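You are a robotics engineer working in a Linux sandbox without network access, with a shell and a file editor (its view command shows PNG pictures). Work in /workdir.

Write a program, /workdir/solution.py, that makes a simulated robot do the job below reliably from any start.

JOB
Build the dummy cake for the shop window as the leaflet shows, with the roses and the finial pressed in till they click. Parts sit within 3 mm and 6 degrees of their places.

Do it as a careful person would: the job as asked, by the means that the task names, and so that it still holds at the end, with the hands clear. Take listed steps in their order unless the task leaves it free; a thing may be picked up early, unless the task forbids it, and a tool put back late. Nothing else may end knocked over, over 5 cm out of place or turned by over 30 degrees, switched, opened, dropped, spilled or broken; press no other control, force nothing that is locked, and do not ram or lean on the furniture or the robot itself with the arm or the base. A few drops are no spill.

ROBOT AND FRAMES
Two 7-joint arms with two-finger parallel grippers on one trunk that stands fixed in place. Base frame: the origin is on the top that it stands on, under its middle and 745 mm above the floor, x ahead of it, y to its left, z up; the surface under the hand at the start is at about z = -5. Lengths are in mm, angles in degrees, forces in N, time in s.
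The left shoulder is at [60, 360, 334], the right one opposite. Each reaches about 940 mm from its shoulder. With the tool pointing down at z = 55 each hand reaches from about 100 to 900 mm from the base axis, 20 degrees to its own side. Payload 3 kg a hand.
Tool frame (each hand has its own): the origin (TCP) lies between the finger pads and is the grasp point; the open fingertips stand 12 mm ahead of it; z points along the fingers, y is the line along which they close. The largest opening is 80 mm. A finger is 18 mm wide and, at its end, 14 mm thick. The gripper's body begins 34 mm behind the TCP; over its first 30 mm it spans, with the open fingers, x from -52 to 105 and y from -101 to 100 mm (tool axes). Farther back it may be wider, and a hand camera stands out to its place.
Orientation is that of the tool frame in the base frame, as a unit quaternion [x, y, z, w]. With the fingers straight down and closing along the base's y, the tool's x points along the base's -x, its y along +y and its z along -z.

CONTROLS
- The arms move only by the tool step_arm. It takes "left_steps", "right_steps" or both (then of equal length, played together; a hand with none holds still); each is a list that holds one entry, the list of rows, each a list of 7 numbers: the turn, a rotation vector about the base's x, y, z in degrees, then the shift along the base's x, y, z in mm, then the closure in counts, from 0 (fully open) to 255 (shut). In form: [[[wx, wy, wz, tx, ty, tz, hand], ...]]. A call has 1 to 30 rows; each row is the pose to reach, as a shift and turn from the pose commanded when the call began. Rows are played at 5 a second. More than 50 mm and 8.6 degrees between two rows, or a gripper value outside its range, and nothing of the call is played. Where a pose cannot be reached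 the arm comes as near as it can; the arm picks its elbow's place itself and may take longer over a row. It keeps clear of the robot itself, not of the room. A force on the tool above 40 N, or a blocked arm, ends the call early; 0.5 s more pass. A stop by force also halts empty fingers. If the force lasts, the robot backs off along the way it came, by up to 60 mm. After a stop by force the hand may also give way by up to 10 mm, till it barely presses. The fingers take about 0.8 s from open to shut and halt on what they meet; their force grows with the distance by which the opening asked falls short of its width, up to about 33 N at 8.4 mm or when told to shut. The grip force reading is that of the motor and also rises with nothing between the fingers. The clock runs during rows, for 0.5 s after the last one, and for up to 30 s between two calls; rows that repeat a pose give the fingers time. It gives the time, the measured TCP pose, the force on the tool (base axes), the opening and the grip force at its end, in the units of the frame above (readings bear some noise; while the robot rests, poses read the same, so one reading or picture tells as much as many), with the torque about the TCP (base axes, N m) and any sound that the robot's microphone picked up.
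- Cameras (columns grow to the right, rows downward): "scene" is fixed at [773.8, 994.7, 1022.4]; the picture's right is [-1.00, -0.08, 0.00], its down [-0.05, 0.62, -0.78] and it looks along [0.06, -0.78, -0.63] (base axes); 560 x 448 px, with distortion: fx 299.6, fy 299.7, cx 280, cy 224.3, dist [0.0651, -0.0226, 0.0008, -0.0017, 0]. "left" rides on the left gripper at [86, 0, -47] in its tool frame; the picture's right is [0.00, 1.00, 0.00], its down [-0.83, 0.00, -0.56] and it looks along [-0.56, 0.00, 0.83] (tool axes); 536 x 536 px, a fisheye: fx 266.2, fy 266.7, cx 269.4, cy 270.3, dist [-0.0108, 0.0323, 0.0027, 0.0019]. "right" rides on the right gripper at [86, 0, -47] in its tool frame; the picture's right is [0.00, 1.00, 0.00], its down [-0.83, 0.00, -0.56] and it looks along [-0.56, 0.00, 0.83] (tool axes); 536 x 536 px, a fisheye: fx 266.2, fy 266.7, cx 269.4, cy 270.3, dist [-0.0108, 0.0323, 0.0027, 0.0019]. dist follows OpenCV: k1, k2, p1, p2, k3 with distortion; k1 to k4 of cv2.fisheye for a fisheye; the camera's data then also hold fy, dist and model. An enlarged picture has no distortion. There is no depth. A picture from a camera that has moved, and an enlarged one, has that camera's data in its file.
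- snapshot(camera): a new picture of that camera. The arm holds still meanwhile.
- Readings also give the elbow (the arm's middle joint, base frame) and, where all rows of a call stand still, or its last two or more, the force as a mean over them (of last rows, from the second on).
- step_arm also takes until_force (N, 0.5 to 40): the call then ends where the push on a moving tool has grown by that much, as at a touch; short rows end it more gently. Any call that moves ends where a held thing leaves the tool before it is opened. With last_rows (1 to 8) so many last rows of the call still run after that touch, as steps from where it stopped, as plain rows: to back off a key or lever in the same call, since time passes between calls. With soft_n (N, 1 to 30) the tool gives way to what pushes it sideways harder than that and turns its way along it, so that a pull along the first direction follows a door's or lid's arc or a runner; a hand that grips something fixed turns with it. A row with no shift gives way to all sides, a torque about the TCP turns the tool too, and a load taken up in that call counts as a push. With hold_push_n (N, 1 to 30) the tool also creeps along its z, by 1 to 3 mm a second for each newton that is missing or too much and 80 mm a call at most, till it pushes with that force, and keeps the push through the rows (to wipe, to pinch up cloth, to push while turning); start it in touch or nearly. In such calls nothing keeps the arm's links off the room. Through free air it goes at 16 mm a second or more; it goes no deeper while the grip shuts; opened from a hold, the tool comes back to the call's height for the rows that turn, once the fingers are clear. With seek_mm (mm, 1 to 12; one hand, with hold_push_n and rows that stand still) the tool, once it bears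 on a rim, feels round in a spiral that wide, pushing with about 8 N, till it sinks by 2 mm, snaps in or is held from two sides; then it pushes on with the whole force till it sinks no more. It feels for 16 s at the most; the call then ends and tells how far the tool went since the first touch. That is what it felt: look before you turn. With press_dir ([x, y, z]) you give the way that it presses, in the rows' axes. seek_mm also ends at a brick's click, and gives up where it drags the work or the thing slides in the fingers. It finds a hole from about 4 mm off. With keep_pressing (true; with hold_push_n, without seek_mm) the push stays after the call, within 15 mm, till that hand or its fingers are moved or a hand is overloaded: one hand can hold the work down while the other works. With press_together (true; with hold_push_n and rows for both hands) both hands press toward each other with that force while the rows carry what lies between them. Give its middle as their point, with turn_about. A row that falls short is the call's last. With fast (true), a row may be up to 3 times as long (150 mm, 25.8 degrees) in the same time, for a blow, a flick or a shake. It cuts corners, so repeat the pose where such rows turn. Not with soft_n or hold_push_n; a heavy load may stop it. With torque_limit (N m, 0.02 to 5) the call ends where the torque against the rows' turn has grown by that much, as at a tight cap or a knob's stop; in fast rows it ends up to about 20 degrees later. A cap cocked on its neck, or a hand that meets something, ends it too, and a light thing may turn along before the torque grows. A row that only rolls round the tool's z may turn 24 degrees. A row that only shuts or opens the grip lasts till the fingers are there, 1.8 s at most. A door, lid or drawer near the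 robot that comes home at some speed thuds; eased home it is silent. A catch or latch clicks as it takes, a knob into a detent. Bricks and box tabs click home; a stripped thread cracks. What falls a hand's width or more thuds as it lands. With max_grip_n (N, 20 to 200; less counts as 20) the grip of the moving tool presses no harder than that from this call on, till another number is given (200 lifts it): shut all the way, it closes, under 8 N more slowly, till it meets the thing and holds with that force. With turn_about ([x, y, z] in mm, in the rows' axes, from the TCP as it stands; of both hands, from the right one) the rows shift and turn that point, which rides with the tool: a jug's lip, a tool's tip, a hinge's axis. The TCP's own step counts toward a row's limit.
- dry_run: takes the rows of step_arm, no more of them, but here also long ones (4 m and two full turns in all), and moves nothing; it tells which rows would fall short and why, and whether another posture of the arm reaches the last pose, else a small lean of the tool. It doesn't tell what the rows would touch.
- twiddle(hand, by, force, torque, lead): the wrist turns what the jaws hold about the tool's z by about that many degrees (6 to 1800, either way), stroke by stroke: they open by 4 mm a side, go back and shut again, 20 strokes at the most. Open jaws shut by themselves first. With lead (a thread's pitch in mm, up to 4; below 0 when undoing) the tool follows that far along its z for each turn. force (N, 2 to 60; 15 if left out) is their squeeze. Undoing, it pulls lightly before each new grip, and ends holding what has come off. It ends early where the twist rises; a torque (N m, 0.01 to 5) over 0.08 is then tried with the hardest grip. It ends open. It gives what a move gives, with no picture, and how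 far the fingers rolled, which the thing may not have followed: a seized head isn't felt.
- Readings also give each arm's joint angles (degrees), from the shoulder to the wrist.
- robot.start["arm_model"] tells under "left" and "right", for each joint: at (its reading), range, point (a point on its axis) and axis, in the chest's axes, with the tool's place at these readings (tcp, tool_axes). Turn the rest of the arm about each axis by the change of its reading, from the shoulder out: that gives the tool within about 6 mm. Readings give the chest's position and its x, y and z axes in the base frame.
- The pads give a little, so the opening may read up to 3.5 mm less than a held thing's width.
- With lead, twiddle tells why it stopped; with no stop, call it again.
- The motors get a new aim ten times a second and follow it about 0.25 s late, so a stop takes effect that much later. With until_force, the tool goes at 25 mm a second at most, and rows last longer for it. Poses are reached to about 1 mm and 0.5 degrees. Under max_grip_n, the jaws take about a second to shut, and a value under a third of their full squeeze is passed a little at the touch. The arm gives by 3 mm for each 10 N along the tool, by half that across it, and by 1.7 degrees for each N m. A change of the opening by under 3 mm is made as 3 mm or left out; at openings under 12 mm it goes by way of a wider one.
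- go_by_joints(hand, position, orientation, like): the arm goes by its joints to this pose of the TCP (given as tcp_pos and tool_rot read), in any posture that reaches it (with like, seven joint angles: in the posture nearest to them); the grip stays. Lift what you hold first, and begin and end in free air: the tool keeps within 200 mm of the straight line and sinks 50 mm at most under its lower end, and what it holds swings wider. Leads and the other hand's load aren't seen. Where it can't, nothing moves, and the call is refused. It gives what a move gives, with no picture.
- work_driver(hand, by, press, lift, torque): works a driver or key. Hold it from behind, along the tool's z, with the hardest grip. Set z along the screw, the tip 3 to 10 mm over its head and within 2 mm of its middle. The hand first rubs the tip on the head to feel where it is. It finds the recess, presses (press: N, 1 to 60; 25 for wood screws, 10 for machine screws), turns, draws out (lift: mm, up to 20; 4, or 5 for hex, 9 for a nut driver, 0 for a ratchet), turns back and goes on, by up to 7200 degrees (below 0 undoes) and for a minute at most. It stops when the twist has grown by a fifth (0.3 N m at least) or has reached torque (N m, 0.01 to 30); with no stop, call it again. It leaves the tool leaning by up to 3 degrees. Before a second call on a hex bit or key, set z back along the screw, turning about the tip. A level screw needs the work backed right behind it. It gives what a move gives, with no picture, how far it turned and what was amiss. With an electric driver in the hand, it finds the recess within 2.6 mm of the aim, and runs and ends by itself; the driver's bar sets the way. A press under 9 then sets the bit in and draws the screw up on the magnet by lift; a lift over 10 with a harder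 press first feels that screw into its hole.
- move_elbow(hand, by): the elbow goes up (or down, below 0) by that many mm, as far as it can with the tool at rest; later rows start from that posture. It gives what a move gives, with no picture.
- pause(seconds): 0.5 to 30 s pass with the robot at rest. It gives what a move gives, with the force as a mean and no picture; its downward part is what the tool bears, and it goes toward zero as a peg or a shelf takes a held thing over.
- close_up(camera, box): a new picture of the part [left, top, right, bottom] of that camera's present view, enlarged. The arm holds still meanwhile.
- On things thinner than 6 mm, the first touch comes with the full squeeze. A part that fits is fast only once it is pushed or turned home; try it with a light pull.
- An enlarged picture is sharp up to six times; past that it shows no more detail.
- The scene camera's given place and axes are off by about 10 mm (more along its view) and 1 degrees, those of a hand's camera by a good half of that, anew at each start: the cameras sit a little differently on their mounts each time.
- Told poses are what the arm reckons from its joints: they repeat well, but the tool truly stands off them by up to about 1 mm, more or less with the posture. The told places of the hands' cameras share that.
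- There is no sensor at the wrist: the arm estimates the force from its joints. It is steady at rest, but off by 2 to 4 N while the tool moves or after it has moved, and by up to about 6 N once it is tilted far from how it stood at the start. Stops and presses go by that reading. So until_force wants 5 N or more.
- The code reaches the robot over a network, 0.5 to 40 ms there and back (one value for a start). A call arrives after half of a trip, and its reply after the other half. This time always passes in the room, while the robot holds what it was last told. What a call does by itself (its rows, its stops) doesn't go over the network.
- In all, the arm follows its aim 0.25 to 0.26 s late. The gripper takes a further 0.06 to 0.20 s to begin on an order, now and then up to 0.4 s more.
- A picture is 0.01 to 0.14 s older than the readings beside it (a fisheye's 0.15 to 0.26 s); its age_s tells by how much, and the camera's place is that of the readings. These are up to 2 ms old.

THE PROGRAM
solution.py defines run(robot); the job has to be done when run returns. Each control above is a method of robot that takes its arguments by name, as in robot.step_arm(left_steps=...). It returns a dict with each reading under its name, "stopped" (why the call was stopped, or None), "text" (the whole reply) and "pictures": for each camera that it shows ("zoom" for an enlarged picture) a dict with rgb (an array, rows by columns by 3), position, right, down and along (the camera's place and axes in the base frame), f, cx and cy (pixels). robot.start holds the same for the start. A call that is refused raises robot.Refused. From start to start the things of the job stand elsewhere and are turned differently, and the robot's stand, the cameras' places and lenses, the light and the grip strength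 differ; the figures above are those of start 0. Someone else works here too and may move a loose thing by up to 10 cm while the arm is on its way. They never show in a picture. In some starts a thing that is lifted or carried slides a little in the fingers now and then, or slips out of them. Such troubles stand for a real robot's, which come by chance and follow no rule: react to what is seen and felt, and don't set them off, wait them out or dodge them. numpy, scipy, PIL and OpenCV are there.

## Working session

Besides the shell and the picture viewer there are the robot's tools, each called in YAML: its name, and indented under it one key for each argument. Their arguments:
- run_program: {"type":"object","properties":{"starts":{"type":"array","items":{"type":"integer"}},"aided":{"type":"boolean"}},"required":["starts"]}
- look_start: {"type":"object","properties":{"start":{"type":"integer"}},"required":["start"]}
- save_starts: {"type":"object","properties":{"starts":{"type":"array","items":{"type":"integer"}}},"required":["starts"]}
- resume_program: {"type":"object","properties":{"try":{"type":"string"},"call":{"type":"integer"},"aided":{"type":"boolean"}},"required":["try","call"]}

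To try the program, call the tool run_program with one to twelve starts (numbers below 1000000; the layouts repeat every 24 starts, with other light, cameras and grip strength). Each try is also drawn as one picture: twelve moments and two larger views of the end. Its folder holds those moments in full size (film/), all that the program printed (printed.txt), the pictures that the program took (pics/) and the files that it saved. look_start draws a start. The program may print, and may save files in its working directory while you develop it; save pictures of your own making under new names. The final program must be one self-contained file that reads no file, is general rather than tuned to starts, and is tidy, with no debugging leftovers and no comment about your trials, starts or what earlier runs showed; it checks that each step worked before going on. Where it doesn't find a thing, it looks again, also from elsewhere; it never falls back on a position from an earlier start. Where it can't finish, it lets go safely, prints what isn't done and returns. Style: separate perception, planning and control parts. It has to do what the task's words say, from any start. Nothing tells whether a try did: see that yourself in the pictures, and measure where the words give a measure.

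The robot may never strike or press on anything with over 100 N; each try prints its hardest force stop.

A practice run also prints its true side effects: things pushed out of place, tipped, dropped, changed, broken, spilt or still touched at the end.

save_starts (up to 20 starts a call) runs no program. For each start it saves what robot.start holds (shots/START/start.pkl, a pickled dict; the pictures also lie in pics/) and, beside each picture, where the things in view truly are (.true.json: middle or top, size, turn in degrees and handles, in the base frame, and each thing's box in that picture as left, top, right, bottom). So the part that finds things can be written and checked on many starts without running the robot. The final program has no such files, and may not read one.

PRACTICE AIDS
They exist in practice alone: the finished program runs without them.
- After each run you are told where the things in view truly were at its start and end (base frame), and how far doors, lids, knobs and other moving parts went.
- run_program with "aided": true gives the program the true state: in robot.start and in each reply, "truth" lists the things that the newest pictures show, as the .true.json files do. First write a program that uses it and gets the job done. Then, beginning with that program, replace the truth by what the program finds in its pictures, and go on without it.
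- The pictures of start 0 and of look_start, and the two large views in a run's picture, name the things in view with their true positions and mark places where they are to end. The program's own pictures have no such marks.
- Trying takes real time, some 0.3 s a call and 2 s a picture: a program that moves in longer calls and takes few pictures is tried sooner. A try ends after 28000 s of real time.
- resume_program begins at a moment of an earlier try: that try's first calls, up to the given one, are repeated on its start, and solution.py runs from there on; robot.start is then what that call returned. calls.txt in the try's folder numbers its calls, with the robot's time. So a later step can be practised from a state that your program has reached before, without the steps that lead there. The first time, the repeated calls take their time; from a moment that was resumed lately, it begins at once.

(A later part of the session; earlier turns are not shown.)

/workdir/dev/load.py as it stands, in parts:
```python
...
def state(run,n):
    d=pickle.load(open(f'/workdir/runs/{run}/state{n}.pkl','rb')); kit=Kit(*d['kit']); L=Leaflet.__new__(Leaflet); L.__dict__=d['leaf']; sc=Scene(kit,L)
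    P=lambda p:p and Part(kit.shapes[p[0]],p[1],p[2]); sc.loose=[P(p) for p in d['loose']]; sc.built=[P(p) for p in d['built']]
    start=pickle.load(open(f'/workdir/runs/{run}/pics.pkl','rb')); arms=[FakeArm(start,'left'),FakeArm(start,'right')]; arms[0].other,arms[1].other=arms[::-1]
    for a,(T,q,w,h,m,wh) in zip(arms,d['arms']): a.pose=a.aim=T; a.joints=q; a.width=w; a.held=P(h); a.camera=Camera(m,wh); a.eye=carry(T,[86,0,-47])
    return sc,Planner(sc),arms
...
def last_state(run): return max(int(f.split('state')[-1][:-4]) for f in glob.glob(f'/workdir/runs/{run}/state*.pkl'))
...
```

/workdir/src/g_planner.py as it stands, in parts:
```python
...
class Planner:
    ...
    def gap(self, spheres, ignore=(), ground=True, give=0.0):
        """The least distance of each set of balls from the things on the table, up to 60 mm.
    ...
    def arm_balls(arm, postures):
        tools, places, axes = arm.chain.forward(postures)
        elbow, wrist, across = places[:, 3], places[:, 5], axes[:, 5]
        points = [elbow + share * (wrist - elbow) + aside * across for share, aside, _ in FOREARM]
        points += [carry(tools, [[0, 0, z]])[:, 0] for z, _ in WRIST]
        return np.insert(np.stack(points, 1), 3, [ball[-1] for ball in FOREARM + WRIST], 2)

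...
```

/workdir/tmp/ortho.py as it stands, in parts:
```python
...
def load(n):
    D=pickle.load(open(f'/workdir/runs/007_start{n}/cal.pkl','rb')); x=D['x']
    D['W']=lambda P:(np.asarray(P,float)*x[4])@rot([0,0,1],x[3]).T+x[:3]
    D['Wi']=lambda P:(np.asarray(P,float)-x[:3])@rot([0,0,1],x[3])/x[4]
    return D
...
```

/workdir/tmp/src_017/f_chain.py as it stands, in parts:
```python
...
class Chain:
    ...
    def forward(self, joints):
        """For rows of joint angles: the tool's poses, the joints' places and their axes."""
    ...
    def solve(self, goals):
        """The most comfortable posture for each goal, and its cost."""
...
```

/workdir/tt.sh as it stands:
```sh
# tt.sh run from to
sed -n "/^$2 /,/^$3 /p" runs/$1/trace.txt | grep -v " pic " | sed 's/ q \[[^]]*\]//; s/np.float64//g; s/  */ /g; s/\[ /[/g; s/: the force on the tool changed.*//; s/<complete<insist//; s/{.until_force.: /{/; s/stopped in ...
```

```bash
cd /workdir && cat tmp/lean.py; python3 tmp/lean.py 018 | cut -c1-200 | tail -30; cat dev/trace.py; for a in "017_start15 453 461" "017_start17 194 201" "018_start32 96 103" "018_start34 164 171"; do set -- $a; echo "== $1"; sed -n "/^$2 /,/^$3 /p" runs/$1/trace.txt | grep -v ' pic \|#' | sed 's/<complete<insist//; s/F \[[^]]*\]//' | cut -c1-160; done
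```

```text
exec(open('/workdir/dev/load.py').read())
import re
for run in sorted(glob.glob(f'/workdir/runs/{sys.argv[1]}*')):
    run=os.path.basename(run); sc,pl,arms=state(run,last_state(run)); sc.loose=[]; sc.built=[]; rows=[]
    for line in open(f'/workdir/runs/{run}/trace.txt'):
        m=re.match(r'(\d+) \S+ ([lr]) .* q \[([^]]*)\]',line)
        if not m: continue
        a=arms[m[2]=='r']; q=np.array(eval(m[3]),float); T,P,A=a.chain.forward(q)
        back=[pl.gap(np.r_[carry(T[0],-d*Z),50][None,None])[0] for d in (215,250)]
        side=pl.gap(np.r_[P[0,3]+.8*(P[0,5]-P[0,3])+65*A[0,5],55][None,None])[0]
        rows.append((round(min(back)),int(m[1]),round(side),'LEANT'*('leant' in line)))
    print(run,*[f'{r[0]}@{r[1]}{r[3]}' for r in sorted(rows)[:7]],'| side',min(r[2] for r in rows))
018_start26 60@3 60@4 60@5 60@6 60@8 60@15 60@16 | side 60
018_start27 60@3 60@4 60@5 60@6 60@7 60@9 60@16 | side 15
018_start28 1@677 1@678 21@676 28@675 29@672 31@673 36@679 | side 29
018_start29 60@3 60@4 60@5 60@6 60@7 60@9 60@10 | side 23
018_start30 60@3 60@4 60@5 60@6 60@7 60@9 60@16 | side 60
018_start32 16@194 20@195 20@201 21@198 23@197 26@199 26@200 | side 48
018_start33 60@3 60@4 60@5 60@6 60@7 60@9 60@16 | side 60
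018_start34 60@3 60@4 60@5 60@6 60@7 60@8 60@10 | side 49
018_start35 26@272 26@273 40@271 52@274 54@268 55@270 56@265 | side 34
018_start36 9@190 9@191 16@523 16@524 25@522 29@189 37@521 | side 40
import pickle, time, sys
class Trace:
    """dev wrapper: records pictures and calls"""
    def __init__(s,robot):
        s._r=robot; s.start=robot.start; s.Refused=robot.Refused; s.f=open('trace.txt','w',buffering=1); s.n=0; s.last=robot.start
        s.p=open('pics.pkl','wb'); pickle.dump({k:v for k,v in robot.start.items() if k!='pictures'},s.p)
        global TR; TR=s
    def __getattr__(s,name):
        def call(**kw):
            s.n+=1; t=time.time()
            try: r=getattr(s._r,name)(**kw)
            except s.Refused as e: print(s.n,name,'REFUSED',e,file=s.f); raise
            h='left' if 'left_steps' in kw or 'left' in(kw.get('hand'),kw.get('camera')) else 'right'
            fr=sys._getframe(2); names=[]
            while fr and fr.f_code.co_name not in('run','build'): names.append(fr.f_code.co_name); fr=fr.f_back
            who='<'.join(n for n in names if n not in('play','follow','<listcomp>'))[:50]
            if 'time_s' in r:
                s.last=r
                extra=[l[:150] for l in r['text'].split('\n') if not l.startswith(('left_','right_','time_s','chest','stops so far')) and 'joints allow' not in l]
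                opt={k:v for k,v in kw.items() if not k.endswith('steps') and k not in('hand','position','orientation','like')}
                print(s.n,r['time_s'],h[0],who,opt or '',r[h+'_tcp_pos'],'F',r[h+'_ft_force'],'w',r[h+'_gripper_width'],'q',[round(x) for x in r[h+'_joint angles']],extra or '',file=s.f)
            for c,p in r['pictures'].items():
                print(s.n,h[0],'pic',who,file=s.f)
                p['n']=s.n
                pickle.dump(dict(n=s.n,hand=h,who=who,pic={**p,'rgb':cv2.imencode('.png',p['rgb'])[1]},truth=r.get('truth'),state={k:v for k,v in s.last.items() if k.startswith(('left_','right_'))}),s.p); s.p.flush()
            return r
        return call
def note(*a): print('   #',*a,file=TR.f)
np.set_printoptions(precision=2,suppress=True,linewidth=200)
def keep(tag,a,b,tool,views):
    with open('keep.pkl','ab') as f: pickle.dump(dict(tag=tag,n=TR.n,parts=[(p.shape.name,p.shape.scale,p.foot,p.axis) for p in(a,b)],tool=tool,views=[(v.n,v.told,v.camera.mount,v.camera.white,v.blinds) for v in views]),f)
_vi=View.__init__
def _init(s,picture,*a,**k): _vi(s,picture,*a,**k); s.n=picture.get('n')
View.__init__=_init
def lean_of(m,part): f=-m.tool[:3,:3].T@part.axis; return round(float(np.degrees(np.arctan2(f[2],f[0])))),round(float(np.degrees(np.arcsin(np.clip(f[1],-1,1)))))
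def dump(b):
    if isinstance(sys.exc_info()[1],ValueError): import traceback; traceback.print_exc(file=TR.f)
    sc=b.scene
    if not sc: return
    P=lambda p:p and (p.shape.name,p.foot,p.axis)
    pickle.dump(dict(kit=(sc.kit.centre,sc.kit.yaw,sc.kit.scale),leaf=sc.leaflet.__dict__,loose=[P(p) for p in sc.loose],built=[P(p) for p in sc.built],arms=[(a.pose,a.joints,a.width,P(a.held),a.camera.mount,a.camera.white) for a in b.arms]),open(f'state{TR.n}.pkl','wb'))
== 017_start15
453 841.5 l line<back_out<take<fetch  [752.4, 103.5, 90.5]  w 21.1 q [16, 44, 2, 98, -45, 12, -123] 
455 846.6 l sweep<go<put  [551.1, -12.9, 251.6]  w 21.1 q [-37, 62, 88, 135, 43, -32, -98] 
456 847.4 l restore<go<put  [551.4, -12.9, 251.5]  w 21.1 q [-37, 60, 87, 135, 40, -31, -95] 
457 848.2 l restore<go<put  [551.3, -12.9, 251.4]  w 21.1 q [-37, 60, 87, 135, 40, -31, -95] 
458 848.9 l restore<go<put  [551.3, -12.9, 251.4]  w 21.1 q [-37, 60, 87, 135, 40, -31, -95] 
459 849.6 l restore<go<put  [551.3, -12.9, 251.4]  w 21.1 q [-37, 60, 87, 135, 40, -31, -95] 
460 850.4 l restore<go<put  [551.3, -12.9, 251.4]  w 21.1 q [-37, 60, 87, 135, 40, -31, -95] 
461 851.5 l line<dive<put  [551.1, -12.8, 229.5]  w 21.1 q [-36, 64, 84, 136, 37, -32, -95] 
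== 017_start17
195 367.3 r sweep<go<put  [504.8, -42.7, 148.5]  w 20.3 q [-34, 51, 78, 140, 58, -30, -101] 
196 368.1 r restore<go<put  [505.6, -41.6, 148.5]  w 20.3 q [-33, 48, 76, 140, 54, -27, -96] 
197 369.0 r restore<go<put  [505.4, -41.6, 148.4]  w 20.3 q [-32, 46, 74, 142, 50, -26, -90] 
198 369.8 r restore<go<put  [505.6, -41.7, 148.4]  w 20.3 q [-32, 43, 73, 142, 46, -24, -85] 
199 370.6 r restore<go<put  [505.4, -41.7, 148.4]  w 20.3 q [-31, 42, 72, 143, 42, -23, -81] 
200 371.4 r restore<go<put  [505.5, -41.4, 148.6]  w 20.3 q [-31, 40, 70, 144, 38, -22, -76] 
201 372.5 r line<dive<put  [505.2, -42.2, 125.2]  w 20.3 q [-29, 45, 67, 143, 35, -26, -77] 
== 018_start32
97 169.3 l sweep<go<put  [495.0, -13.0, 144.4]  w 20.5 q [-24, 52, 73, 138, 47, -31, -81] 
98 170.1 l restore<go<put  [494.5, -13.6, 144.5]  w 20.5 q [-24, 50, 72, 138, 45, -30, -79] 
99 170.8 l restore<go<put  [494.7, -13.4, 144.4]  w 20.5 q [-24, 51, 72, 138, 45, -30, -79] 
100 171.5 l restore<go<put  [494.7, -13.4, 144.4]  w 20.5 q [-24, 51, 72, 138, 45, -30, -79] 
101 172.2 l restore<go<put  [494.7, -13.4, 144.4]  w 20.5 q [-24, 51, 72, 138, 45, -30, -79] 
102 173.0 l restore<go<put  [494.7, -13.4, 144.4]  w 20.5 q [-24, 51, 72, 138, 45, -30, -79] 
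103 174.1 l line<dive<put  [495.1, -13.2, 122.3]  w 20.5 q [-22, 53, 68, 138, 39, -32, -75] 
== 018_start34
165 332.5 l sweep<go<put  [449.8, -102.4, 145.9]  w 20.6 q [1, 41, 61, 129, 58, -27, -85] 
166 333.3 l restore<go<put  [450.1, -101.0, 143.7]  w 20.6 q [1, 40, 60, 129, 56, -26, -83] 
167 334.1 l restore<go<put  [450.1, -101.0, 143.5]  w 20.6 q [1, 41, 60, 129, 56, -26, -83] 
168 334.8 l restore<go<put  [450.1, -101.0, 143.5]  w 20.6 q [1, 41, 60, 129, 56, -26, -83] 
169 335.5 l restore<go<put  [450.1, -101.0, 143.5]  w 20.6 q [1, 41, 60, 129, 56, -26, -83] 
170 336.2 l restore<go<put  [450.1, -101.0, 143.5]  w 20.6 q [1, 41, 60, 129, 56, -26, -83] 
171 337.4 l line<dive<put  [450.4, -100.4, 120.3]  w 20.6 q [2, 44, 58, 130, 50, -28, -79] 
```

```bash
cd /workdir && cat > tmp/twist2.py <<'EOF'
exec(open('/workdir/dev/load.py').read())
import re
for pre in sys.argv[1:]:
 for run in sorted(glob.glob(f'/workdir/runs/{pre}*')):
    run=os.path.basename(run); sc,pl,arms=state(run,last_state(run)); sc.loose=[]; sc.built=[]; prev={}; lastwho=''
    lines=[l for l in open(f'/workdir/runs/{run}/trace.txt')]
    rows=[]
    for line in lines:
        m=re.match(r'(\d+) \S+ ([lr]) (\S+).* q \[([^]]*)\]',line)
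        if m: rows.append((int(m[1]),m[2],m[3],np.array(eval(m[4]),float)))
    for i,(n,h,who,q) in enumerate(rows[:-1]):
        if who.startswith('restore') and not rows[i+1][2].startswith('restore'):
            a=arms[h=='r']; T=a.chain.forward(q)[0]; p,c=a.chain.solve(T)
            if abs(p[0]-q).max()>25:
                j=i
                while rows[j][2].startswith(('restore','sweep')) and rows[j][1]==h: j-=1
                while rows[j][1]!=h: j-=1
                g=min(pl.gap(pl.arm_balls(a,r[3][None]))[0] for r in rows[i:i+8] if r[1]==h)
                print(run,n,h,who[8:22],'from',rows[j][3][2:].astype(int),'plan',p[0].round().astype(int),'is',q.astype(int),'gap',round(g),'plan gap',round(pl.gap(pl.arm_balls(a,p))[0]))
EOF
python3 tmp/twist2.py 017 018 | sed 's/  */ /g; s/\[ /[/g'
```

```text
017_start15 460 l go<put<complet from [2 98 -45 12 -123] plan [37 9 0 126 125 24 -139] is [-37 60 87 135 40 -31 -95] gap 60 plan gap 60
017_start16 715 r go<put<complet from [4 57 -4 108 -1] plan [25 0 0 125 59 50 -103] is [-9 0 34 125 59 50 -103] gap 60 plan gap 60
017_start17 200 r go<put<complet from [6 56 6 111 14] plan [39 14 0 133 115 15 -129] is [-31 40 70 144 38 -22 -76] gap -4 plan gap 39
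017_start17 523 l go<put<complet from [1 56 -2 106 -1] plan [45 14 0 121 99 3 -102] is [-9 23 58 128 58 -14 -73] gap 17 plan gap 52
017_start18 843 r go<put<complet from [8 99 61 35 66] plan [15 0 0 127 64 58 -115] is [-10 0 25 127 64 58 -115] gap 60 plan gap 60
017_start19 294 l go<put<complet from [4 66 42 82 50] plan [52 34 0 100 122 8 -128] is [6 50 55 112 43 -24 -78] gap -16 plan gap 32
017_start20 390 r go<survey_face from [10 110 -4 53 85] plan [37 1 0 115 -9 79 -29] is [10 1 27 115 -9 79 -29] gap 60 plan gap 60
017_start20 691 l go<put<complet from [-4 105 24 86 16] plan [44 -2 0 141 87 4 -92] is [12 -2 32 141 88 5 -92] gap 60 plan gap 60
017_start23 955 l go<put<complet from [12 99 -79 26 -80] plan [53 20 0 111 107 5 -109] is [4 28 50 125 25 -16 -44] gap 60 plan gap 60
018_start26 352 l go<approach<fe from [-8 140 -4 69 4] plan [-23 0 0 154 5 50 -175] is [7 0 -30 154 5 50 -175] gap 52 plan gap 60
018_start26 405 r go<survey_face from [4 111 -2 52 -143] plan [41 0 0 116 -8 80 -23] is [10 0 31 116 -8 80 -23] gap 60 plan gap 60
018_start26 545 l go<put<complet from [-6 140 60 78 18] plan [40 1 0 138 -33 27 67] is [7 1 33 138 -34 27 68] gap 60 plan gap 60
018_start26 709 r go<put<complet from [11 68 -2 91 13] plan [40 1 0 128 90 34 -116] is [-2 1 42 128 90 33 -116] gap 60 plan gap 60
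018_start28 507 l go<lay_down<fe from [-3 102 -32 11 -132] plan [20 12 0 143 95 7 -108] is [-44 22 61 151 47 -11 -72] gap 42 plan gap 60
018_start29 748 r go<put<complet from [2 62 6 105 10] plan [5 -2 0 126 50 70 -118] is [-23 -2 28 126 51 71 -118] gap 60 plan gap 60
018_start30 637 l go<put<complet from [2 121 60 77 28] plan [32 0 0 136 37 32 -76] is [5 0 27 136 37 32 -76] gap 60 plan gap 60
018_start32 102 l go<put<complet from [0 93 -54 63 -70] plan [43 18 0 128 124 15 -127] is [-24 51 72 138 45 -30 -79] gap 39 plan gap 60
018_start32 138 l go<look_round< from [11 145 3 48 -115] plan [50 -1 0 137 -34 51 -62] is [19 -1 31 137 -33 51 -62] gap 38 plan gap 60
018_start32 462 r go<put<complet from [2 153 -1 29 -78] plan [29 0 0 132 1 48 86] is [1 0 28 132 1 48 86] gap 60 plan gap 60
018_start34 170 l go<put<complet from [5 86 49 74 65] plan [56 24 0 119 119 4 -125] is [1 41 60 129 56 -26 -83] gap 13 plan gap 48
018_start35 460 l go<put<complet from [10 119 -52 48 -47] plan [42 0 0 142 60 12 -74] is [-3 0 45 142 60 12 -74] gap 60 plan gap 60
018_start35 489 r go<put<complet from [38 65 -48 28 -171] plan [32 -3 0 146 126 30 -144] is [-56 58 89 157 24 -32 -81] gap 47 plan gap 60
018_start36 219 l go<put<complet from [5 68 0 116 5] plan [51 17 0 130 109 0 -110] is [0 23 50 142 48 -17 -60] gap 11 plan gap 34
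018_start36 602 l go<put<complet from [9 60 -3 120 6] plan [38 -2 0 143 33 9 -42] is [9 -2 29 143 36 10 -44] gap 60 plan gap 60
```

```bash
cd /workdir; cp -r src tmp/src_018; cat src/a_geometry.py src/c_views.py
```

```text
"""Builds the three-tier window cake in the order of its leaflet.

Lengths are in mm and angles in degrees. A pose is a 4 x 4 matrix. The sections are:
geometry, the kit's shapes, perception, planning and control.
"""
from contextlib import suppress
from copy import copy
from dataclasses import dataclass, field, replace
from functools import cache
from itertools import product

import cv2
import numpy as np
from scipy.optimize import least_squares
from scipy.spatial.transform import Rotation

# ======================================================================================
# Geometry
# ======================================================================================

X, Y, Z = np.eye(3)


def norm(v):
    return np.sqrt(np.square(v).sum(-1))


def unit(v):
    v = np.asarray(v, float)
    return v / np.maximum(norm(v), 1e-9)[..., None]


def turn(axis, degrees):
    """Rotation matrix about an axis; a stack of them for an array of angles."""
    vectors = np.radians(np.asarray(degrees, float))[..., None] * unit(axis)
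    return Rotation.from_rotvec(vectors.reshape(-1, 3)).as_matrix().reshape(*vectors.shape, 3)


def turn_vector(matrix):
    return Rotation.from_matrix(matrix).as_rotvec(degrees=True)


def turn_matrix(vector):
    return Rotation.from_rotvec(vector, degrees=True).as_matrix()


def angle_between(a, b):
    return np.degrees(np.arccos(np.clip((unit(a) * unit(b)).sum(-1), -1, 1)))


def swing(a, b):
    """The smallest rotation that takes direction a to direction b."""
    axis = np.cross(a, b)
    return turn(axis if norm(axis) > 1e-6 else frame_along(a)[:, 0], angle_between(a, b))


def frame_along(z, x=(0.8, 0.53, 0.28)):
    """Axes (as columns) with the given z, and x as near to the given one as can be."""
    z = unit(z)
    y = unit(np.cross(z, x))
    return np.stack([np.cross(y, z), y, np.broadcast_to(z, y.shape)], -1)


def pose(rotation=np.eye(3), position=(0, 0, 0)):
    rotation, position = np.asarray(rotation), np.asarray(position)
    out = np.zeros((*np.broadcast_shapes(rotation.shape[:-2], position.shape[:-1]), 4, 4))
    out[..., :3, :3], out[..., :3, 3], out[..., 3, 3] = rotation, position, 1
    return out


def inverse(frame):
    back = np.swapaxes(frame[..., :3, :3], -1, -2)
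    return pose(back, -(back @ frame[..., :3, 3:])[..., 0])


def shifted(frame, shift):
    return pose(frame[..., :3, :3], frame[..., :3, 3] + shift)


def unlikeness(a, b):
    """How far poses lie apart, counting a degree as a millimetre."""
    return np.hypot(norm(turn_vector(a[..., :3, :3] @ b[:3, :3].T)), norm((a - b)[..., :3, 3]))


def carry(frame, points):
    """Points given in a frame, in its parent's axes; a stack of frames gives a stack."""
    origin = frame[:3, 3] if frame.ndim == 2 else frame[..., None, :3, 3]
    return np.asarray(points) @ np.swapaxes(frame[..., :3, :3], -1, -2) + origin


def ring(radius, degrees, height=0.0):
    a = np.radians(np.asarray(degrees, float))
    return np.stack(np.broadcast_arrays(radius * np.cos(a), radius * np.sin(a), height), -1)


def heading(v):
    return np.degrees(np.arctan2(v[..., 1], v[..., 0]))


def grid(*axes):
    return np.stack(np.meshgrid(*axes, indexing="ij"), -1).reshape(-1, len(axes)).astype(float)


def climb(score, guesses, spreads, keep=12, brood=20):
    """Improves rows of parameters by random steps of shrinking spread. Gives the kept rows,
    the best first. score takes the rows and the present spread."""
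    random = np.random.default_rng(0)
    for spread in spreads:
        best = guesses[np.argsort(-score(guesses, spread))[:keep]]
        young = np.repeat(best, brood, axis=0)
        guesses = np.vstack([best, young + spread * random.normal(size=young.shape)])
    return best


def tool_down(yaw=0.0, pitch=0.0):
    """Fingers down, camera toward the robot; pitch raises the camera's side."""
    return turn(Z, yaw) @ turn(Y, pitch) @ np.diag([-1.0, 1.0, -1.0])


# ======================================================================================
# Perception: pictures and the cameras' mounts
# ======================================================================================

def told_frame(picture):
    axes = np.column_stack([picture["right"], picture["down"], picture["along"]])
    return pose(Rotation.from_matrix(axes).as_matrix(), picture["position"])


@dataclass(eq=False)
class Camera:
    """What has been learnt about a hand's camera."""
    mount: np.ndarray = field(default_factory=pose)     # its true frame in its told frame
    white: np.ndarray = field(default_factory=lambda: np.ones(3))   # how it shows icing


class View:
    """A picture with the geometry of the camera that took it."""

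    def __init__(self, picture, camera, blinds=()):
        self.rgb, self.camera, self.told = picture["rgb"], camera, told_frame(picture)
        self.focal = np.array([picture["f"], picture.get("fy", picture["f"])], float)
        self.middle = np.array([picture["cx"], picture["cy"]], float)
        self.fisheye = np.array(picture["dist"]) if picture.get("model") == "fisheye" else None
        self.size = np.array(self.rgb.shape[1::-1])
        self.blinds = blinds        # convex solids in front of the scene, as corner points
        self.evidence = None

    @property
    def frame(self):
        return self.told @ self.camera.mount

    @property
    def position(self):
        return self.frame[:3, 3]

    def project(self, points, frame=None):
        frame = self.frame if frame is None else frame
        q = (np.asarray(points) - frame[:3, 3]) @ frame[:3, :3]
        if self.fisheye is None:
            return q[..., :2] / np.maximum(q[..., 2:], 1) * self.focal + self.middle
        off = np.maximum(norm(q[..., :2]), 1e-9)
        theta = np.arctan2(off, q[..., 2])
        bent = theta * np.polyval([*self.fisheye[::-1], 1], theta ** 2)
        return q[..., :2] * (bent / off)[..., None] * self.focal + self.middle

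    def pixel_indices(self, points):
        """The columns and the rows of the pixels nearest to where points show."""
        return np.moveaxis(np.clip(self.project(points) + 0.5, 0, self.size - 1).astype(int), -1, 0)

    def rays(self, pixels):
        flat = (np.asarray(pixels, float) - self.middle) / self.focal
        if self.fisheye is not None:
            flat = cv2.fisheye.undistortPoints(flat.reshape(1, -1, 2), np.eye(3),
                                               self.fisheye).reshape(flat.shape)
        return unit(flat @ self.frame[:3, :2].T + self.frame[:3, 2])

    def on_plane(self, pixels, point, normal=Z):
        rays = self.rays(pixels)
        return self.position + rays * ((point - self.position) @ normal / (rays @ normal))[..., None]

    def px_per_mm(self, point):
        return self.focal[0] / max((point - self.position) @ self.frame[:3, 2], 1)

    def inside(self, pixels, margin=0):
        return ((pixels >= margin) & (pixels <= self.size - 1 - margin)).all(-1)

    def shows(self, points, margin=0):
        return self.inside(self.project(points), margin)

    def clear_of(self, hulls):
        """A mask of the pixels, off the picture's border, that none of these solids covers."""
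        mask = np.pad(np.ones(self.size[::-1] - 2, np.uint8), 1)
        frame = self.frame
        for hull in hulls:
            ahead = hull[(hull - frame[:3, 3]) @ frame[:3, 2] > 5]
            if len(ahead):
                pixels = self.project(ahead, frame).round().astype(np.int32)
                cv2.fillConvexPoly(mask, cv2.convexHull(np.clip(pixels, -20000, 20000)), 0)
        return mask


def sample(image, pixels):
    """Interpolated values of an image at a (rows, columns, 2) array of pixels."""
    return cv2.remap(image, np.ascontiguousarray(pixels, np.float32), None, cv2.INTER_LINEAR,
                     borderMode=cv2.BORDER_REPLICATE)


def blur(image, sigma):
    return cv2.GaussianBlur(image, (0, 0), sigma)


def disc(radius):
    return cv2.getStructuringElement(cv2.MORPH_ELLIPSE, (2 * int(radius) + 1,) * 2)


def peaks(image, spacing, least):
    """Pixels of the local maxima of an image, the highest first."""
    rows, columns = np.nonzero((image == cv2.dilate(image, disc(spacing))) & (image > least))
    order = np.argsort(-image[rows, columns])
    return np.column_stack([columns, rows])[order].astype(float)


def ridge(strength, offsets, preference=1.0):
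    """For each row of edge strengths: the offset of its peak, to a fraction of a step,
    and the peak's height."""
    rows = np.arange(len(strength))
    k = (strength * preference)[:, 1:-1].argmax(1) + 1
    before, top, after = (strength[rows, k + i] for i in (-1, 0, 1))
    part = np.clip(0.5 * (before - after) / np.minimum(before - 2 * top + after, -1e-9), -1, 1)
    return offsets[k] + part * (offsets[1] - offsets[0]), top


def dark_spots(view, point, normal=Z, width=9.0):
    """Where the small dark spots of a picture lie, if they lie in the given plane."""
    shrink = min(1.0, 8 / (width * view.px_per_mm(point)))
    grey = view.rgb[..., 1:].mean(2, dtype=np.float32)
    grey = np.log(cv2.resize(grey, None, fx=shrink, fy=shrink, interpolation=cv2.INTER_AREA) + 10)
    depth = blur(cv2.morphologyEx(grey, cv2.MORPH_BLACKHAT, disc(6)), 1.2)
    pixels = (peaks(depth * (grey + depth > np.log(70)), 3, 0.2)[:400] + 0.5) / shrink - 0.5
    return view.on_plane(pixels, point, normal) if len(pixels) else np.zeros((0, 3))


def fit_circle(view, centre, radius, normal=Z, reach=2.0):
    """The middle of the circular edge of about this radius near the given point, or None."""
    spokes = ring(1, np.arange(0, 360, 7.5))
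    terms = np.column_stack([spokes[:, :2], np.ones(len(spokes))])
    axes, found, image = frame_along(normal), radius, view.rgb.astype(np.float32)
    if not view.shows(centre + radius * spokes @ axes.T, 2).all():
        return None
    for span in (reach, 0.6 * reach, 0.8):
        radii = found + np.arange(-span - 0.3, span + 0.35, 0.1)
        points = centre + radii[:, None] * (spokes @ axes.T)[:, None]
        strips = cv2.GaussianBlur(sample(image, view.project(points)), (7, 1), 1.5)
        edges, _ = ridge(norm(np.gradient(strips, axis=1)), radii)
        weights = np.ones(len(spokes))
        for _ in range(8):
            fit = np.linalg.lstsq(terms * weights[:, None], edges * weights, rcond=None)[0]
            errors = edges - terms @ fit
            weights = 1 / np.hypot(1, errors / 0.15)
        centre, found = centre + axes[:, :2] @ fit[:2], fit[2]
    good = np.median(abs(errors)) < 0.2 and abs(found - radius) < 0.4 + 0.08 * radius
    return centre if good else None


def match_pattern(spots, pattern, slack):
    """Lay a flat pattern over spots, both as complex numbers. Gives the mean miss, the
    pattern's middle and its complex turn and stretch, which is within slack of 1."""
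    first, second = np.meshgrid(spots, spots)
    factors = (second - first) / (pattern[1] - pattern[0])
    fits = abs(abs(factors) - 1) < slack
    if not fits.any():
        return np.inf, 0j, 1 + 0j
    factors = factors[fits]
    middles = first[fits] - factors * pattern[0]
    misses = np.mean([np.minimum(abs((middles + factors * p)[:, None] - spots).min(1), 10)
                      for p in pattern], axis=0)
    best = misses.argmin()
    return misses[best], middles[best], factors[best]


def flat(points):
    return points[..., 0] + 1j * points[..., 1]


def sight_kit(view, height=80.0):
    """A rough place of the bottom tier from its nine sockets in one picture, or None."""
    ahead = view.on_plane(view.size / 2, height * Z)
    spots = dark_spots(view, ahead)
    spots = flat(spots[norm(spots - ahead) < 450])
    pattern = flat(np.vstack([PINK_SOCKETS[[0, 3, 1, 2, 4, 5]], GOLD_SOCKETS]))
    miss, middle, factor = match_pattern(spots, pattern, 0.2)
    if miss > 2.5:
        return None
    yaw = (np.angle(factor, deg=True) + 60) % 120 - 60
    return Kit([middle.real, middle.imag, height], yaw, abs(factor))


def pink_rings(view):
    """The indices and pixels of the pink socket rings that an enlarged picture shows."""
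    kit = sight_kit(view)
    if kit is None:
        return [], []
    centres = [fit_circle(view, p, SOCKET_RING * kit.scale, reach=2.5) for p in kit.at(PINK_SOCKETS)]
    seen = [i for i, centre in enumerate(centres) if centre is not None]
    return seen, np.array([view.project(centres[i]) for i in seen])


def calibrate(views, rough):
    """Solves for the cameras' mounts (set in place) and the kit's place and scale, from
    pictures of the bottom tier. Gives the kit, or None if the pictures do not agree."""
    cameras = list(dict.fromkeys(view.camera for view in views))
    sightings = [(view, *pink_rings(view)) for view in views]
    sightings = [s for s in sightings if len(s[1]) >= 3]
    if any(sum(s[0].camera is camera for s in sightings) < 4 for camera in cameras):
        return None

    def errors(x):
        for camera, m in zip(cameras, x[5:].reshape(-1, 6)):
            camera.mount = pose(turn_matrix(m[3:]), m[:3])
        rings = carry(pose(turn(Z, x[3]), x[:3]), x[4] * PINK_SOCKETS)
        return np.concatenate([(view.project(rings[seen]) - pixels).ravel() / view.px_per_mm(x[:3])
                               for view, seen, pixels in sightings] + [0.02 * x[5:]])

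    start = np.r_[rough.centre, rough.yaw, rough.scale, np.zeros(6 * len(cameras))]
    x = least_squares(errors, start, loss="soft_l1", f_scale=0.5, x_scale="jac").x
    if np.median(abs(errors(x))) > 0.6:
        return None
    kit = Kit(x[:3], x[3], x[4])
    icing = kit.at(ring(np.c_[[30, 72, 105]], np.arange(0, 360, 20), np.c_[[0, 0, -20]]))
    colours = np.vstack([sample(s[0].rgb, s[0].project(icing)).reshape(-1, 3) for s in sightings]) + 1.0
    colours = colours[colours.max(1) <= max(243, np.percentile(colours.max(1), 3))]
    colours = colours[colours.max(1) >= np.median(colours.max(1))]
    for camera in cameras:
        camera.white = np.median(colours / colours[:, 1:2], axis=0)
    return kit
```

```bash
cd /workdir && cat src/d_parts.py
```

```text
# ======================================================================================
# Perception: fitting the parts' shapes to pictures
# ======================================================================================

# A picture's evidence has a layer for each colour, then six for edges of six directions.
EDGES = len(COLOURS)


def finger_hulls(tool, width):
    """The pads and shanks of a hand's fingers as convex solids."""
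    pad = grid([-9, 9], [0, 14], [-6, 12.4])
    shank = np.vstack([grid([-9, 9], [4, 14], [-6]), grid([-10.5, 10.5], [0, 26.5], [-26, -40])])
    return [carry(tool, (solid + width / 2 * Y) * [1, side, 1])
            for solid in (pad, shank) for side in (1, -1)]


def wood_colour(view, kit, clear, px_per_mm):
    """The colour of the wood round each pixel: a median over the same surface."""
    size = np.maximum(view.size * min(1.0, 0.4 / px_per_mm), 16).astype(int).tolist()
    small = cv2.resize(view.rgb, size, interpolation=cv2.INTER_AREA)
    table = grid(*np.linspace(*kit.table[:, :2], 30).T, kit.table[1:, 2])
    surfaces = (view.clear_of([kit.at(grid(*block.T)) for block in (BOARD, RACK)])
                + view.clear_of([kit.at(table)]))
    neutral = (np.indices(size[::-1]).sum(0) % 2 * 255).astype(np.uint8)[..., None]
    wood = np.zeros_like(view.rgb)
    for surface in np.unique(surfaces):
        pure = cv2.resize(255 * clear * (surfaces == surface), size, interpolation=cv2.INTER_AREA) > 220
        padded = np.pad(np.where(pure[..., None], small, neutral), [(14, 14), (14, 14), (0, 0)], "reflect")
        median = cv2.resize(cv2.medianBlur(padded, 29)[14:-14, 14:-14], view.size.tolist())
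        wood = np.where(surfaces[..., None] == surface, median, wood)
    return wood.astype(np.float32)


def balanced(rgb, white):
    """The red, green and blue planes without the camera's colour cast."""
    red, green, blue = np.moveaxis(rgb / white.astype(np.float32), -1, 0) + 8
    green = np.where(rgb[..., 1] > 248, np.maximum(green, blue), green)
    return np.where(rgb[..., 0] > 248, np.maximum(red, green), red), green, blue


def colour_evidence(view, kit, clear):
    """For each pixel and layer: a vote between -100 (no) and 100 (yes)."""
    px = view.px_per_mm(view.on_plane(view.size / 2, kit.at(BOARD[1])))
    softness = max(0.7, 0.25 * px)
    red, green, blue = balanced(blur(view.rgb.astype(np.float32), softness), view.camera.white)
    r, g, b = balanced(wood_colour(view, kit, clear, px), view.camera.white)

    def most(wood):
        return cv2.dilate(wood, disc(max(1, 1.5 * px)))

    def least(*votes):
        return np.min(votes, axis=0)

    warm, rich = np.log(red / green), np.log(green / blue)
    warmer, richer = warm - most(np.log(r / g)), rich - most(np.log(g / b))
    darker = np.log(g / green)
    odd = np.minimum((norm(np.dstack([0.5 * darker, 2 * warmer, richer])) - 0.3) / 0.15, 0)
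    leafy = least((-warm - 0.12) / 0.12, (green - red - 5) / 5)
    white = least((0.2 - np.hypot(1.3 * warm, rich)) / 0.08, (blue - 1.1 * most(b) - 12) / 15)
    pink = least((0.5 * red + blue - 1.5 * green - most(np.maximum(0.5 * r + b - 1.5 * g, 0)) - 10) / 10,
                 (warm - 0.1) / 0.08, (0.3 - rich) / 0.1)
    sunny = np.max([(green - blue - 1.15 * most(g - b) - 12) / 12, (richer - 0.65) / 0.3,
                    (warmer - 0.28 * np.maximum(richer, 0) - 0.02 - 3 / g) / 0.04], axis=0)
    sunny = least(sunny, (rich - 0.25) / 0.1)
    gold = least(np.maximum(sunny, odd), -leafy, -pink)
    icing = least((0.3 - np.hypot(2.2 * warm, rich)) / 0.1, (green - 70) / 20)
    votes = [white, leafy, least(np.maximum(pink, odd - 0.3), -leafy, -sunny, -white),
             least(gold, -white), np.maximum(gold, np.minimum(white, 0.4)), icing, 0 * icing]

    down, right = np.gradient(np.log(np.dstack([red, green, blue]) + 15), axis=(0, 1))
    doubled = ((right + 1j * down) ** 2).sum(2) * (softness / 0.07) ** 2
    doubled = doubled / np.maximum(np.sqrt(abs(doubled)), abs(doubled) / 1.8 + 1e-6)
    cosine, sine = blur(doubled.real, 0.35 * px), blur(doubled.imag, 0.35 * px)
    votes += [np.maximum(c * cosine + s * sine, -0.2) - 0.3 for c, s, _ in ring(1, np.arange(0, 360, 60)).tolist()]
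    return np.dstack([np.clip(100 * vote, -100, 100).astype(np.int8) for vote in votes])


@cache
def samples(shape, count=384):
    """For every 5 degrees between a shape's axis and the line of sight: points spread evenly
    over what shows of it and along its edges, their colours (EDGES on an edge), the edges'
    directions, and the area (mm2) that all of them stand for."""
    table, step = [], shape.radius / 40
    for angle in np.radians(np.arange(0, 181, 5) + 0.01):
        toward = np.array([np.sin(angle), 0, np.cos(angle)])
        up, half = np.cross(toward, Y), shape.length / 2 * toward[0] + shape.radius + 3 * step
        across, along = np.arange(-43, 44) * step, np.arange(-half, half, step)
        origins = shape.length / 2 * Z + 100 * toward + across[:, None, None] * Y + along[:, None] * up
        runs, bands = shape.cast(origins, -toward)
        seen = np.isfinite(runs)
        drawing = (seen * (shape.colours[bands] + 1)).astype(np.float32)
        rim = drawing > cv2.erode(drawing, disc(1))
        directions = heading(np.dstack(np.gradient(blur(drawing, 1.5))))[seen]
        colours = np.where(rim, EDGES, shape.colours[bands])[seen]
        weights = np.select([colours == EDGES, colours == COLOURS.index("white")], [7, 2], 1) * step ** 2
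        order = np.argsort(colours, kind="stable")
        shares = (0.5 + np.arange(count) * (5 ** 0.5 - 1) / 2) % 1
        picks = order[np.searchsorted(np.cumsum(weights[order]), shares * weights.sum())]
        points = origins[seen] - runs[seen, None] * toward - shape.length / 2 * Z
        table.append((points[picks], colours[picks], directions[picks], weights.sum()))
    return tuple(np.array(column) for column in zip(*table))


class Matcher:
    """Compares guesses at a shape's place with the evidence in some pictures. A guess is a
    row that holds the centre and then the axis, as long as half the shape."""

    def __init__(self, shape, views, masks, hides):
        self.shape, self.views, self.masks, self.hides = shape, views, masks, hides

    def poll(self, guesses, count=384):
        """For each guess: the votes for it, weighted by how large it looks; the plain votes;
        and the share of it that shows. All are means over the pictures."""
        points, colours, directions, areas = samples(self.shape)
        centres, axes = guesses[:, :3], unit(guesses[:, 3:])
        totals = np.zeros((3, len(guesses)))
        for view, mask in zip(self.views, self.masks):
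            toward = view.position - centres
            k, frames = np.round(angle_between(toward, axes) / 5).astype(int), frame_along(axes, toward)
            spots = carry(pose(frames, centres), points[k, :count])
            x, y = view.pixel_indices(spots)
            shows = mask[y, x] > self.hides(spots, view.position)
            roll = heading(view.project(centres + frames[..., 1]) - view.project(centres))
            layers = colours[k, :count]
            layers = layers + (layers == EDGES) * ((roll[:, None] - directions[k, :count] + 375).astype(int) // 30 % 6)
            votes = (view.evidence[y, x, layers] * shows).mean(1) / 100
            totals += [votes * areas[k] / areas.mean(), votes, shows.mean(1)]
        return totals / max(len(self.views), 1)

    def best(self, guesses, penalty, spread):
        """The best part near the guesses and the best one that lies the other way round,
        unless the votes are against them."""
        def score(rows, spread):
            rows[:, 3:] = unit(rows[:, 3:]) * self.shape.length / 2
            return self.poll(rows, 64 if spread > 1 else 192)[0] - penalty(rows)

        rows = climb(score, guesses, np.geomspace(spread, 1.1, 6), keep=24, brood=10)
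        slides = np.linspace(-0.3, 0.3, 9)[:, None] * np.r_[rows[0, 3:], 0, 0, 0]
        ways = np.array([climb(score, start, np.geomspace(1, 0.15, 8), keep=5, brood=14)[0]
                         for start in (rows, rows[0] * [1, 1, 1, -1, -1, -1] + slides)])
        votes = self.poll(ways)[0]
        return [Part(self.shape, way[:3] - way[3:], unit(way[3:]))
                for way in ways[votes > max(votes.max() - 0.25, -0.02)]]


def hover(shape, ground, guesses):
    """How far each guess floats over what it would lie on."""
    centres, axes = guesses[:, :3], unit(guesses[:, 3:])
    if shape.is_tier:
        under = ring(shape.radius, np.arange(0, 360, 15), -shape.length / 2)
    else:
        z = np.linspace(0.05, shape.length - 0.05, 20)
        under = np.column_stack([0.95 * shape.radius_at(z), 0 * z, z - shape.length / 2])
    points = carry(pose(frame_along(axes, [1e-4, 0, -1]), centres), under)
    return (points[..., 2] - ground(points)).min(1)


def guesses_on_ray(shape, ground, point, ray, count=1500):
    """Ways in which a shape can rest near a point so that a line of sight passes through it."""
    random = np.random.default_rng(0)
    axes = random.normal(size=(count, 3))
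    axes[::2, 2] *= 0.2
    axes[::5] = 0.03 * axes[::5] + Z
    axes = unit(0.06 * axes + Z if shape.is_tier else axes)
    offsets = (axes * (shape.length / 2 - random.uniform(0.15, 0.95, (count, 1)) * shape.length)
               + random.normal(size=(count, 3)) * shape.radius / 4)
    guesses = np.hstack([point + offsets, axes])
    for _ in range(3):
        guesses[:, :3] -= hover(shape, ground, guesses)[:, None] * ray / ray[2]
    return guesses


def outline_points(part, eye):
    """Points on the outlines and colour borders that show from a viewpoint, the directions
    across them, and how far each can be trusted (petals and trimmings are irregular)."""
    shape, spacing = part.shape, part.shape.radius / 14
    frame = pose(frame_along(part.axis, eye - part.foot), part.foot)
    eye, points, tangents = carry(inverse(frame), eye), [], []
    for z, r, rise, flare in zip(shape.z, shape.r, np.diff(shape.z), np.diff(shape.r)):
        angles = np.linspace(0, 360, int(2 * np.pi * r / spacing), endpoint=False)
        points += list(ring(r, angles, z))
        tangents += list(ring(1, angles + 90))
        cosine = (r + flare / rise * (eye[2] - z)) / eye[0]
        if abs(cosine) < 1:
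            for side, share in product((1, -1), np.arange(spacing / 2, rise, spacing) / rise):
                angle = side * np.degrees(np.arccos(cosine))
                points.append(ring(r + share * flare, angle, z + share * rise))
                tangents.append(ring(flare, angle, rise))
    points = np.array(points)
    across = unit(np.cross(tangents, points - eye))
    runs, bands = shape.cast(eye, unit(points + np.c_[[0.02, -0.02]][..., None] * across - eye))
    runs, colours = np.minimum(runs - norm(points - eye), 100), shape.colours[bands]
    shows = (runs.max(0) > -0.2) & ((colours[0] != colours[1]) | (runs.max(0) > 1.5))
    rough = np.isin(colours, [COLOURS.index(name) for name in ("pink", "yellow")]) | (runs > 1.5)
    trust = np.where(rough.all(0), 0.15, 1.0)
    return carry(frame, points[shows]), across[shows] @ frame[:3, :3].T, trust[shows]


def edge_offsets(view, points, across, reach):
    """How far along the given directions (mm) the picture's edges lie from the points."""
    step = min(0.7 / view.px_per_mm(points[0]), reach / 4)
    offsets = np.arange(-reach - 2 * step, reach + 2.5 * step, step)
    along = np.cross(across, unit(points - view.position))[:, None]
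    line = points[:, None] + offsets[:, None] * across[:, None]
    strips = sum(sample(view.rgb, view.project(line + k * step * along)).astype(np.float32)
                 for k in (-4, -2, 0, 2, 4))
    strips = cv2.GaussianBlur(np.sqrt(strips + 150), (5, 1), 1.0)
    return ridge(norm(np.gradient(strips, axis=1)), offsets, np.exp(-(offsets / reach) ** 2))


def refine(part, views, masks, reach, belief, hides=lambda points, eye: False):
    """Moves a part till its outline lies on the pictures' edges. belief turns the moved part
    into further errors. Also gives the share of the outline that found an edge."""
    half = part.shape.length / 2

    def moved(x):
        rotation = turn_matrix(np.degrees(part.frame[:3, :2] @ x[3:] / half))
        return pose(rotation, part.centre + x[:3] - rotation @ part.centre)

    for span in np.geomspace(reach, 0.6, 6):
        lines = []
        for view, mask in zip(views, masks):
            points, across, trust = outline_points(part, view.position)
            x, y = view.pixel_indices(points)
            shows = mask[y, x] > hides(points, view.position)
            points, across, trust = points[shows], across[shows], trust[shows]
            if len(points):
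                grain = 0.08 + 0.7 / view.px_per_mm(part.centre)
                offsets, strength = edge_offsets(view, points, across, max(span, 3 * grain))
                lines.append((points, across, offsets, trust, np.minimum(strength / 0.3, 1),
                              np.full(len(points), max(grain, span / 4))))
        if not lines:
            return part, 0.0
        points, across, offsets, trust, strength, grain = map(np.concatenate, zip(*lines))

        def misses(x):
            return (((carry(moved(x), points) - points) * across).sum(1) - offsets) / grain

        def errors(x):
            miss, new = misses(x), part.carried(moved(x))
            return np.r_[trust * strength * np.sign(miss) * np.sqrt(np.log1p(miss ** 2)),
                         0.2 * x / span, belief(new)]

        x = least_squares(errors, np.zeros(5), max_nfev=12).x
        share = np.average((abs(misses(x)) < 1.5) * strength, weights=trust)
        part = part.carried(moved(x))
    return part, share


class Leaflet:
    """The leaflet leans back on its stand between the robot and the cake."""

    LEAN, HEIGHT = 30, 1.85     # its height is counted in half widths

    def __init__(self, views, kit):
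        level = kit.at(TABLE[1])[2] + 4.5
        across = np.r_[np.linspace(-0.95, 0.95, 16), [1] * 8, [-1] * 8]
        up = np.r_[[0] * 16, np.tile(np.linspace(10, 160, 8), 2)]
        shades = [np.log(blur(view.rgb[..., 2].astype(np.float32), 0.7) + 10) for view in views]

        def frames(rows):
            return pose(turn(Z, rows[:, 2] / 3) @ turn(Y, -self.LEAN), np.insert(rows[:, :2], 2, level, 1))

        def contrast(rows, spread):
            total = 0
            inner, outer = (carry(frames(rows), (across * rows[:, 3:] + np.trunc(across) * out)[..., None] * Y
                                  + (up - (up == 0) * out)[:, None] * Z) for out in (-3 * spread, 3 * spread))
            for view, shade in zip(views, shades):
                step = sample(shade, view.project(inner)) - sample(shade, view.project(outer))
                total += (np.clip(step, -0.3, 1.2) * (norm(view.project(outer) - view.middle) < 265)).sum(1)
            return total

        rows = grid(np.arange(-330, -120, 12), np.arange(-195, 200, 15), np.arange(-75, 76, 12), [205])
        rows += [*kit.centre[:2], 3 * kit.yaw, 0]
        best = climb(contrast, rows, np.geomspace(7, 0.7, 14))[:1]
        self.contrast = contrast(best, 1)[0] / len(across) / len(views)
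        self.frame, self.half_width = frames(best)[0], best[0, 3]
        self.stand = pose(turn(Z, best[0, 2] / 3), self.frame[:3, 3])
        sides = np.linspace(-self.half_width - 3, self.half_width + 3, 12)
        heights = np.linspace(-3, self.HEIGHT * self.half_width, 12)
        self.corners = np.vstack([carry(self.frame, grid([0], sides, heights)),
                                  carry(self.stand, grid([-220], sides, [0]))])


class Scene:
    """What is known of the table: the fixed things, the loose parts and the built ones."""

    STILL_THERE, FOUND, SURE, PLAIN = 0.65, 0.8, 1.1, 1.2       # the least merits of a part
    NEAREST = 200       # the robot's own foot reaches nearly this far ahead

    def __init__(self, kit, leaflet):
        self.kit, self.leaflet, self.loose, self.built = kit, leaflet, [], []

    def missing(self):
        names = [part.shape.name for part in self.loose + self.built]
        return [name for name, count in COUNTS.items() if names.count(name) < count]

    def on_table(self, point):
        return point[0] > self.NEAREST and over(self.kit.table + [[0, 20, 0], [10, -20, 0]], self.kit.local(point))

    def faces(self):
        """The middle and the radius of the top face of each tier of the cake so far."""
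        return [(tier.at(tier.shape.seat), tier.shape.radius_at(tier.shape.seat - 2))
                for tier in [self.kit.bottom_tier] + self.built if tier.shape.is_tier]

    def ground(self, points):
        """The height of what a part at each point would lie on."""
        heights = self.kit.ground(points)
        for middle, radius in self.faces():
            on_it = (norm((points - middle)[..., :2]) < radius) & (points[..., 2] > middle[2] - 15)
            heights = np.where(on_it, middle[2], heights)
        return heights

    def mask(self, view, level, leave_out=None):
        """The pixels of a picture in which nothing known stands, but for tiers under this level."""
        known = [self.kit.bottom_tier] + [p for p in self.loose + self.built
                                          if view.shows(p.centre, -p.shape.length * view.px_per_mm(p.centre) - 200)]
        fixed = [*view.blinds, self.leaflet.corners]
        if view.evidence is None:
            view.evidence = colour_evidence(view, self.kit, view.clear_of(fixed + [h for p in known for h in p.hulls()]))
        return view.clear_of(fixed + [hull for p in known if p is not leave_out for hull in p.hulls(0.5)
                                      if not (p.shape.is_tier and max(hull[0, 2], hull[-1, 2], self.kit.centre[2]) < level)])

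    def matcher(self, shape, views, point, leave_out=None):
        """A matcher that uses, from each viewpoint, the picture that shows a point best."""
        chosen = []
        for view in sorted(views, key=lambda v: -v.px_per_mm(point)
                           * (1 + 2 * v.shows(point, 35 * v.px_per_mm(point)))):
            if view.shows(point) and all(norm(view.position - v.position) > 20 for v in chosen):
                chosen.append(view)
        return Matcher(shape, chosen[:3], [self.mask(view, point[2], leave_out) for view in chosen[:3]], self.kit.hides)

    def sharpened(self, matcher, rough):
        """A resting part fitted to the pictures' edges, with its merit."""
        in_rack = rough.shape.is_rose and rough.axis[2] > 0.9

        def belief(new):
            gap = hover(new.shape, self.ground, new.guess)
            return np.r_[4 * gap / np.sqrt(1 + abs(gap) / 2), 0.3 * (new.centre - rough.centre),
                         60 * in_rack * new.axis[:2]]

        part, share = refine(rough, matcher.views, matcher.masks, 4 if rough.shape.is_tier else 2.5,
                             belief, self.kit.hides)
        _, votes, shown = matcher.poll(part.guess)[:, 0]
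        part.merit = (share * shown + votes / 2) / max(shown, 0.4) - self.unrest(part.shape, part.guess)[0]
        return part

    def unrest(self, shape, guesses):
        """A penalty for guesses that float, sink in or could not stay as they are."""
        gap = hover(shape, self.ground, guesses)
        on_its_tip = (shape.name == "pillar") & (guesses[:, 5] < -0.9 * shape.length / 2)
        return 0.01 * np.where(gap < 0, -gap, np.minimum(gap, 3 + 0.3 * gap)) + 0.3 * on_its_tip

    def resting(self, matcher, guesses, spread=3.0):
        """The resting parts that fit best near the guesses."""
        roughs = matcher.best(guesses, lambda rows: self.unrest(matcher.shape, rows), spread)
        return [self.sharpened(matcher, rough) for rough in roughs]

    def on_ray(self, matcher, eye, point):
        return self.resting(matcher, guesses_on_ray(matcher.shape, self.ground, point, unit(point - eye)))

    def surest(self, fits, least, leave_out=None):
        """The fit of most merit among those that lie on the table and in no other part."""
        others = [part for part in [self.kit.bottom_tier] + self.loose + self.built if part is not leave_out]
        fits = [fit for fit in fits if fit.merit > least and self.on_table(fit.centre)
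                and not any(map(fit.overlaps, others))]
        return max(fits, key=lambda fit: fit.merit, default=None)

    def refit(self, part, views):
        """Brings a loose part into line with new pictures. Gives it as they show it: itself if
        they do not show its place, None if it is gone."""
        matcher = self.matcher(part.shape, views, part.centre, leave_out=part)
        if matcher.poll(part.guess)[2, 0] * len(matcher.views) < 0.5:
            return part
        fits = [self.sharpened(matcher, part)]
        if not self.surest(fits, self.PLAIN, part):
            fits += self.resting(matcher, part.guess, spread=1.5)
        if not self.surest(fits, self.PLAIN, part):
            fits += [fit for fit in self.on_ray(matcher, matcher.views[0].position, part.centre) if fit.merit > 1]
        new = self.surest(fits, self.STILL_THERE, part)
        self.loose.remove(part)
        self.loose += [new] if new else []
        return new

    def update(self, views):
        """Brings the loose parts into line with new pictures. Of each kind, only as many are
        believed as the kit has: those that show most plainly."""
        for part in list(self.loose):
            self.refit(part, views)
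        faint = self.set_faint_aside() + self.discover(views, self.kit.at(RACK[1]) - 5 * Z)
        for middle, radius in self.faces():
            if self.missing():
                faint += self.discover(views, middle + 10 * Z, radius)
        candidates, self.loose = self.loose + faint, []
        for part in sorted(candidates, key=lambda part: -part.merit):
            if part.shape.name in self.missing() and not (part in faint and any(map(part.overlaps, self.loose))):
                self.loose.append(part)

    def set_faint_aside(self):
        """Takes out the small parts that showed only faintly, so that they hide no better fit."""
        faint = [part for part in self.loose if part.merit < self.SURE and not part.shape.is_tier]
        self.loose = [part for part in self.loose if part not in faint]
        return faint

    def seeds(self, view, colour, size, middle, radius):
        """Unexplained patches of a colour within a level disc: strength, picture and place."""
        px = view.px_per_mm(view.on_plane(view.size / 2, middle))
        votes = np.where(self.mask(view, middle[2]), view.evidence[..., COLOURS.index(colour)], -100)
        patches = blur(votes.astype(np.float32), size * px)
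        for pixel in peaks(patches, min(2 * size * px, 12), 0.0)[:30]:
            point = view.on_plane(pixel, middle)
            if self.on_table(point) and norm(point - middle) < radius:
                yield patches[int(pixel[1]), int(pixel[0])] * px, view, point

    def discover(self, views, middle, radius=np.inf):
        """Adds the unknown parts that the pictures show at the level of a point: on the table,
        or within a radius on the cake. Those that show only faintly are given back instead."""
        faint, roses, golden = [], ["pink rose", "yellow rose"], ["yellow rose", "pillar", "finial"]
        cues = [("pink", 3, roses[:1]), ("green", 2, roses), ("yellow", 3, golden)]
        if np.isinf(radius):
            cues = [("icing", 16, ["middle tier", "top tier"]), *cues[:2], ("gold", 3, golden), ("white", 1.5, golden)]
        for colour, size, names in cues:
            tried, shapes = [], [self.kit.shapes[name] for name in names]
            seeds = [seed for view in views for seed in self.seeds(view, colour, size, middle, radius)]
            for _, view, point in sorted(seeds, key=lambda seed: -seed[0]):
                if (len(tried) > 10 or any(norm(point - p) < 6 + 2 * size for p in tried)
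                        or not self.mask(view, point[2]).T[tuple(view.pixel_indices(point))]):
                    continue
                matchers = [self.matcher(shape, views, point) for shape in shapes]
                part = self.surest([fit for m in matchers for fit in self.on_ray(m, view.position, point)], self.FOUND)
                if part is None:
                    tried.append(point)
                    continue
                self.loose.append(part)
                for view in views:
                    if part.shape.is_tier and view.shows(part.centre, -100):
                        view.evidence = None
            faint += self.set_faint_aside()
        return faint
```

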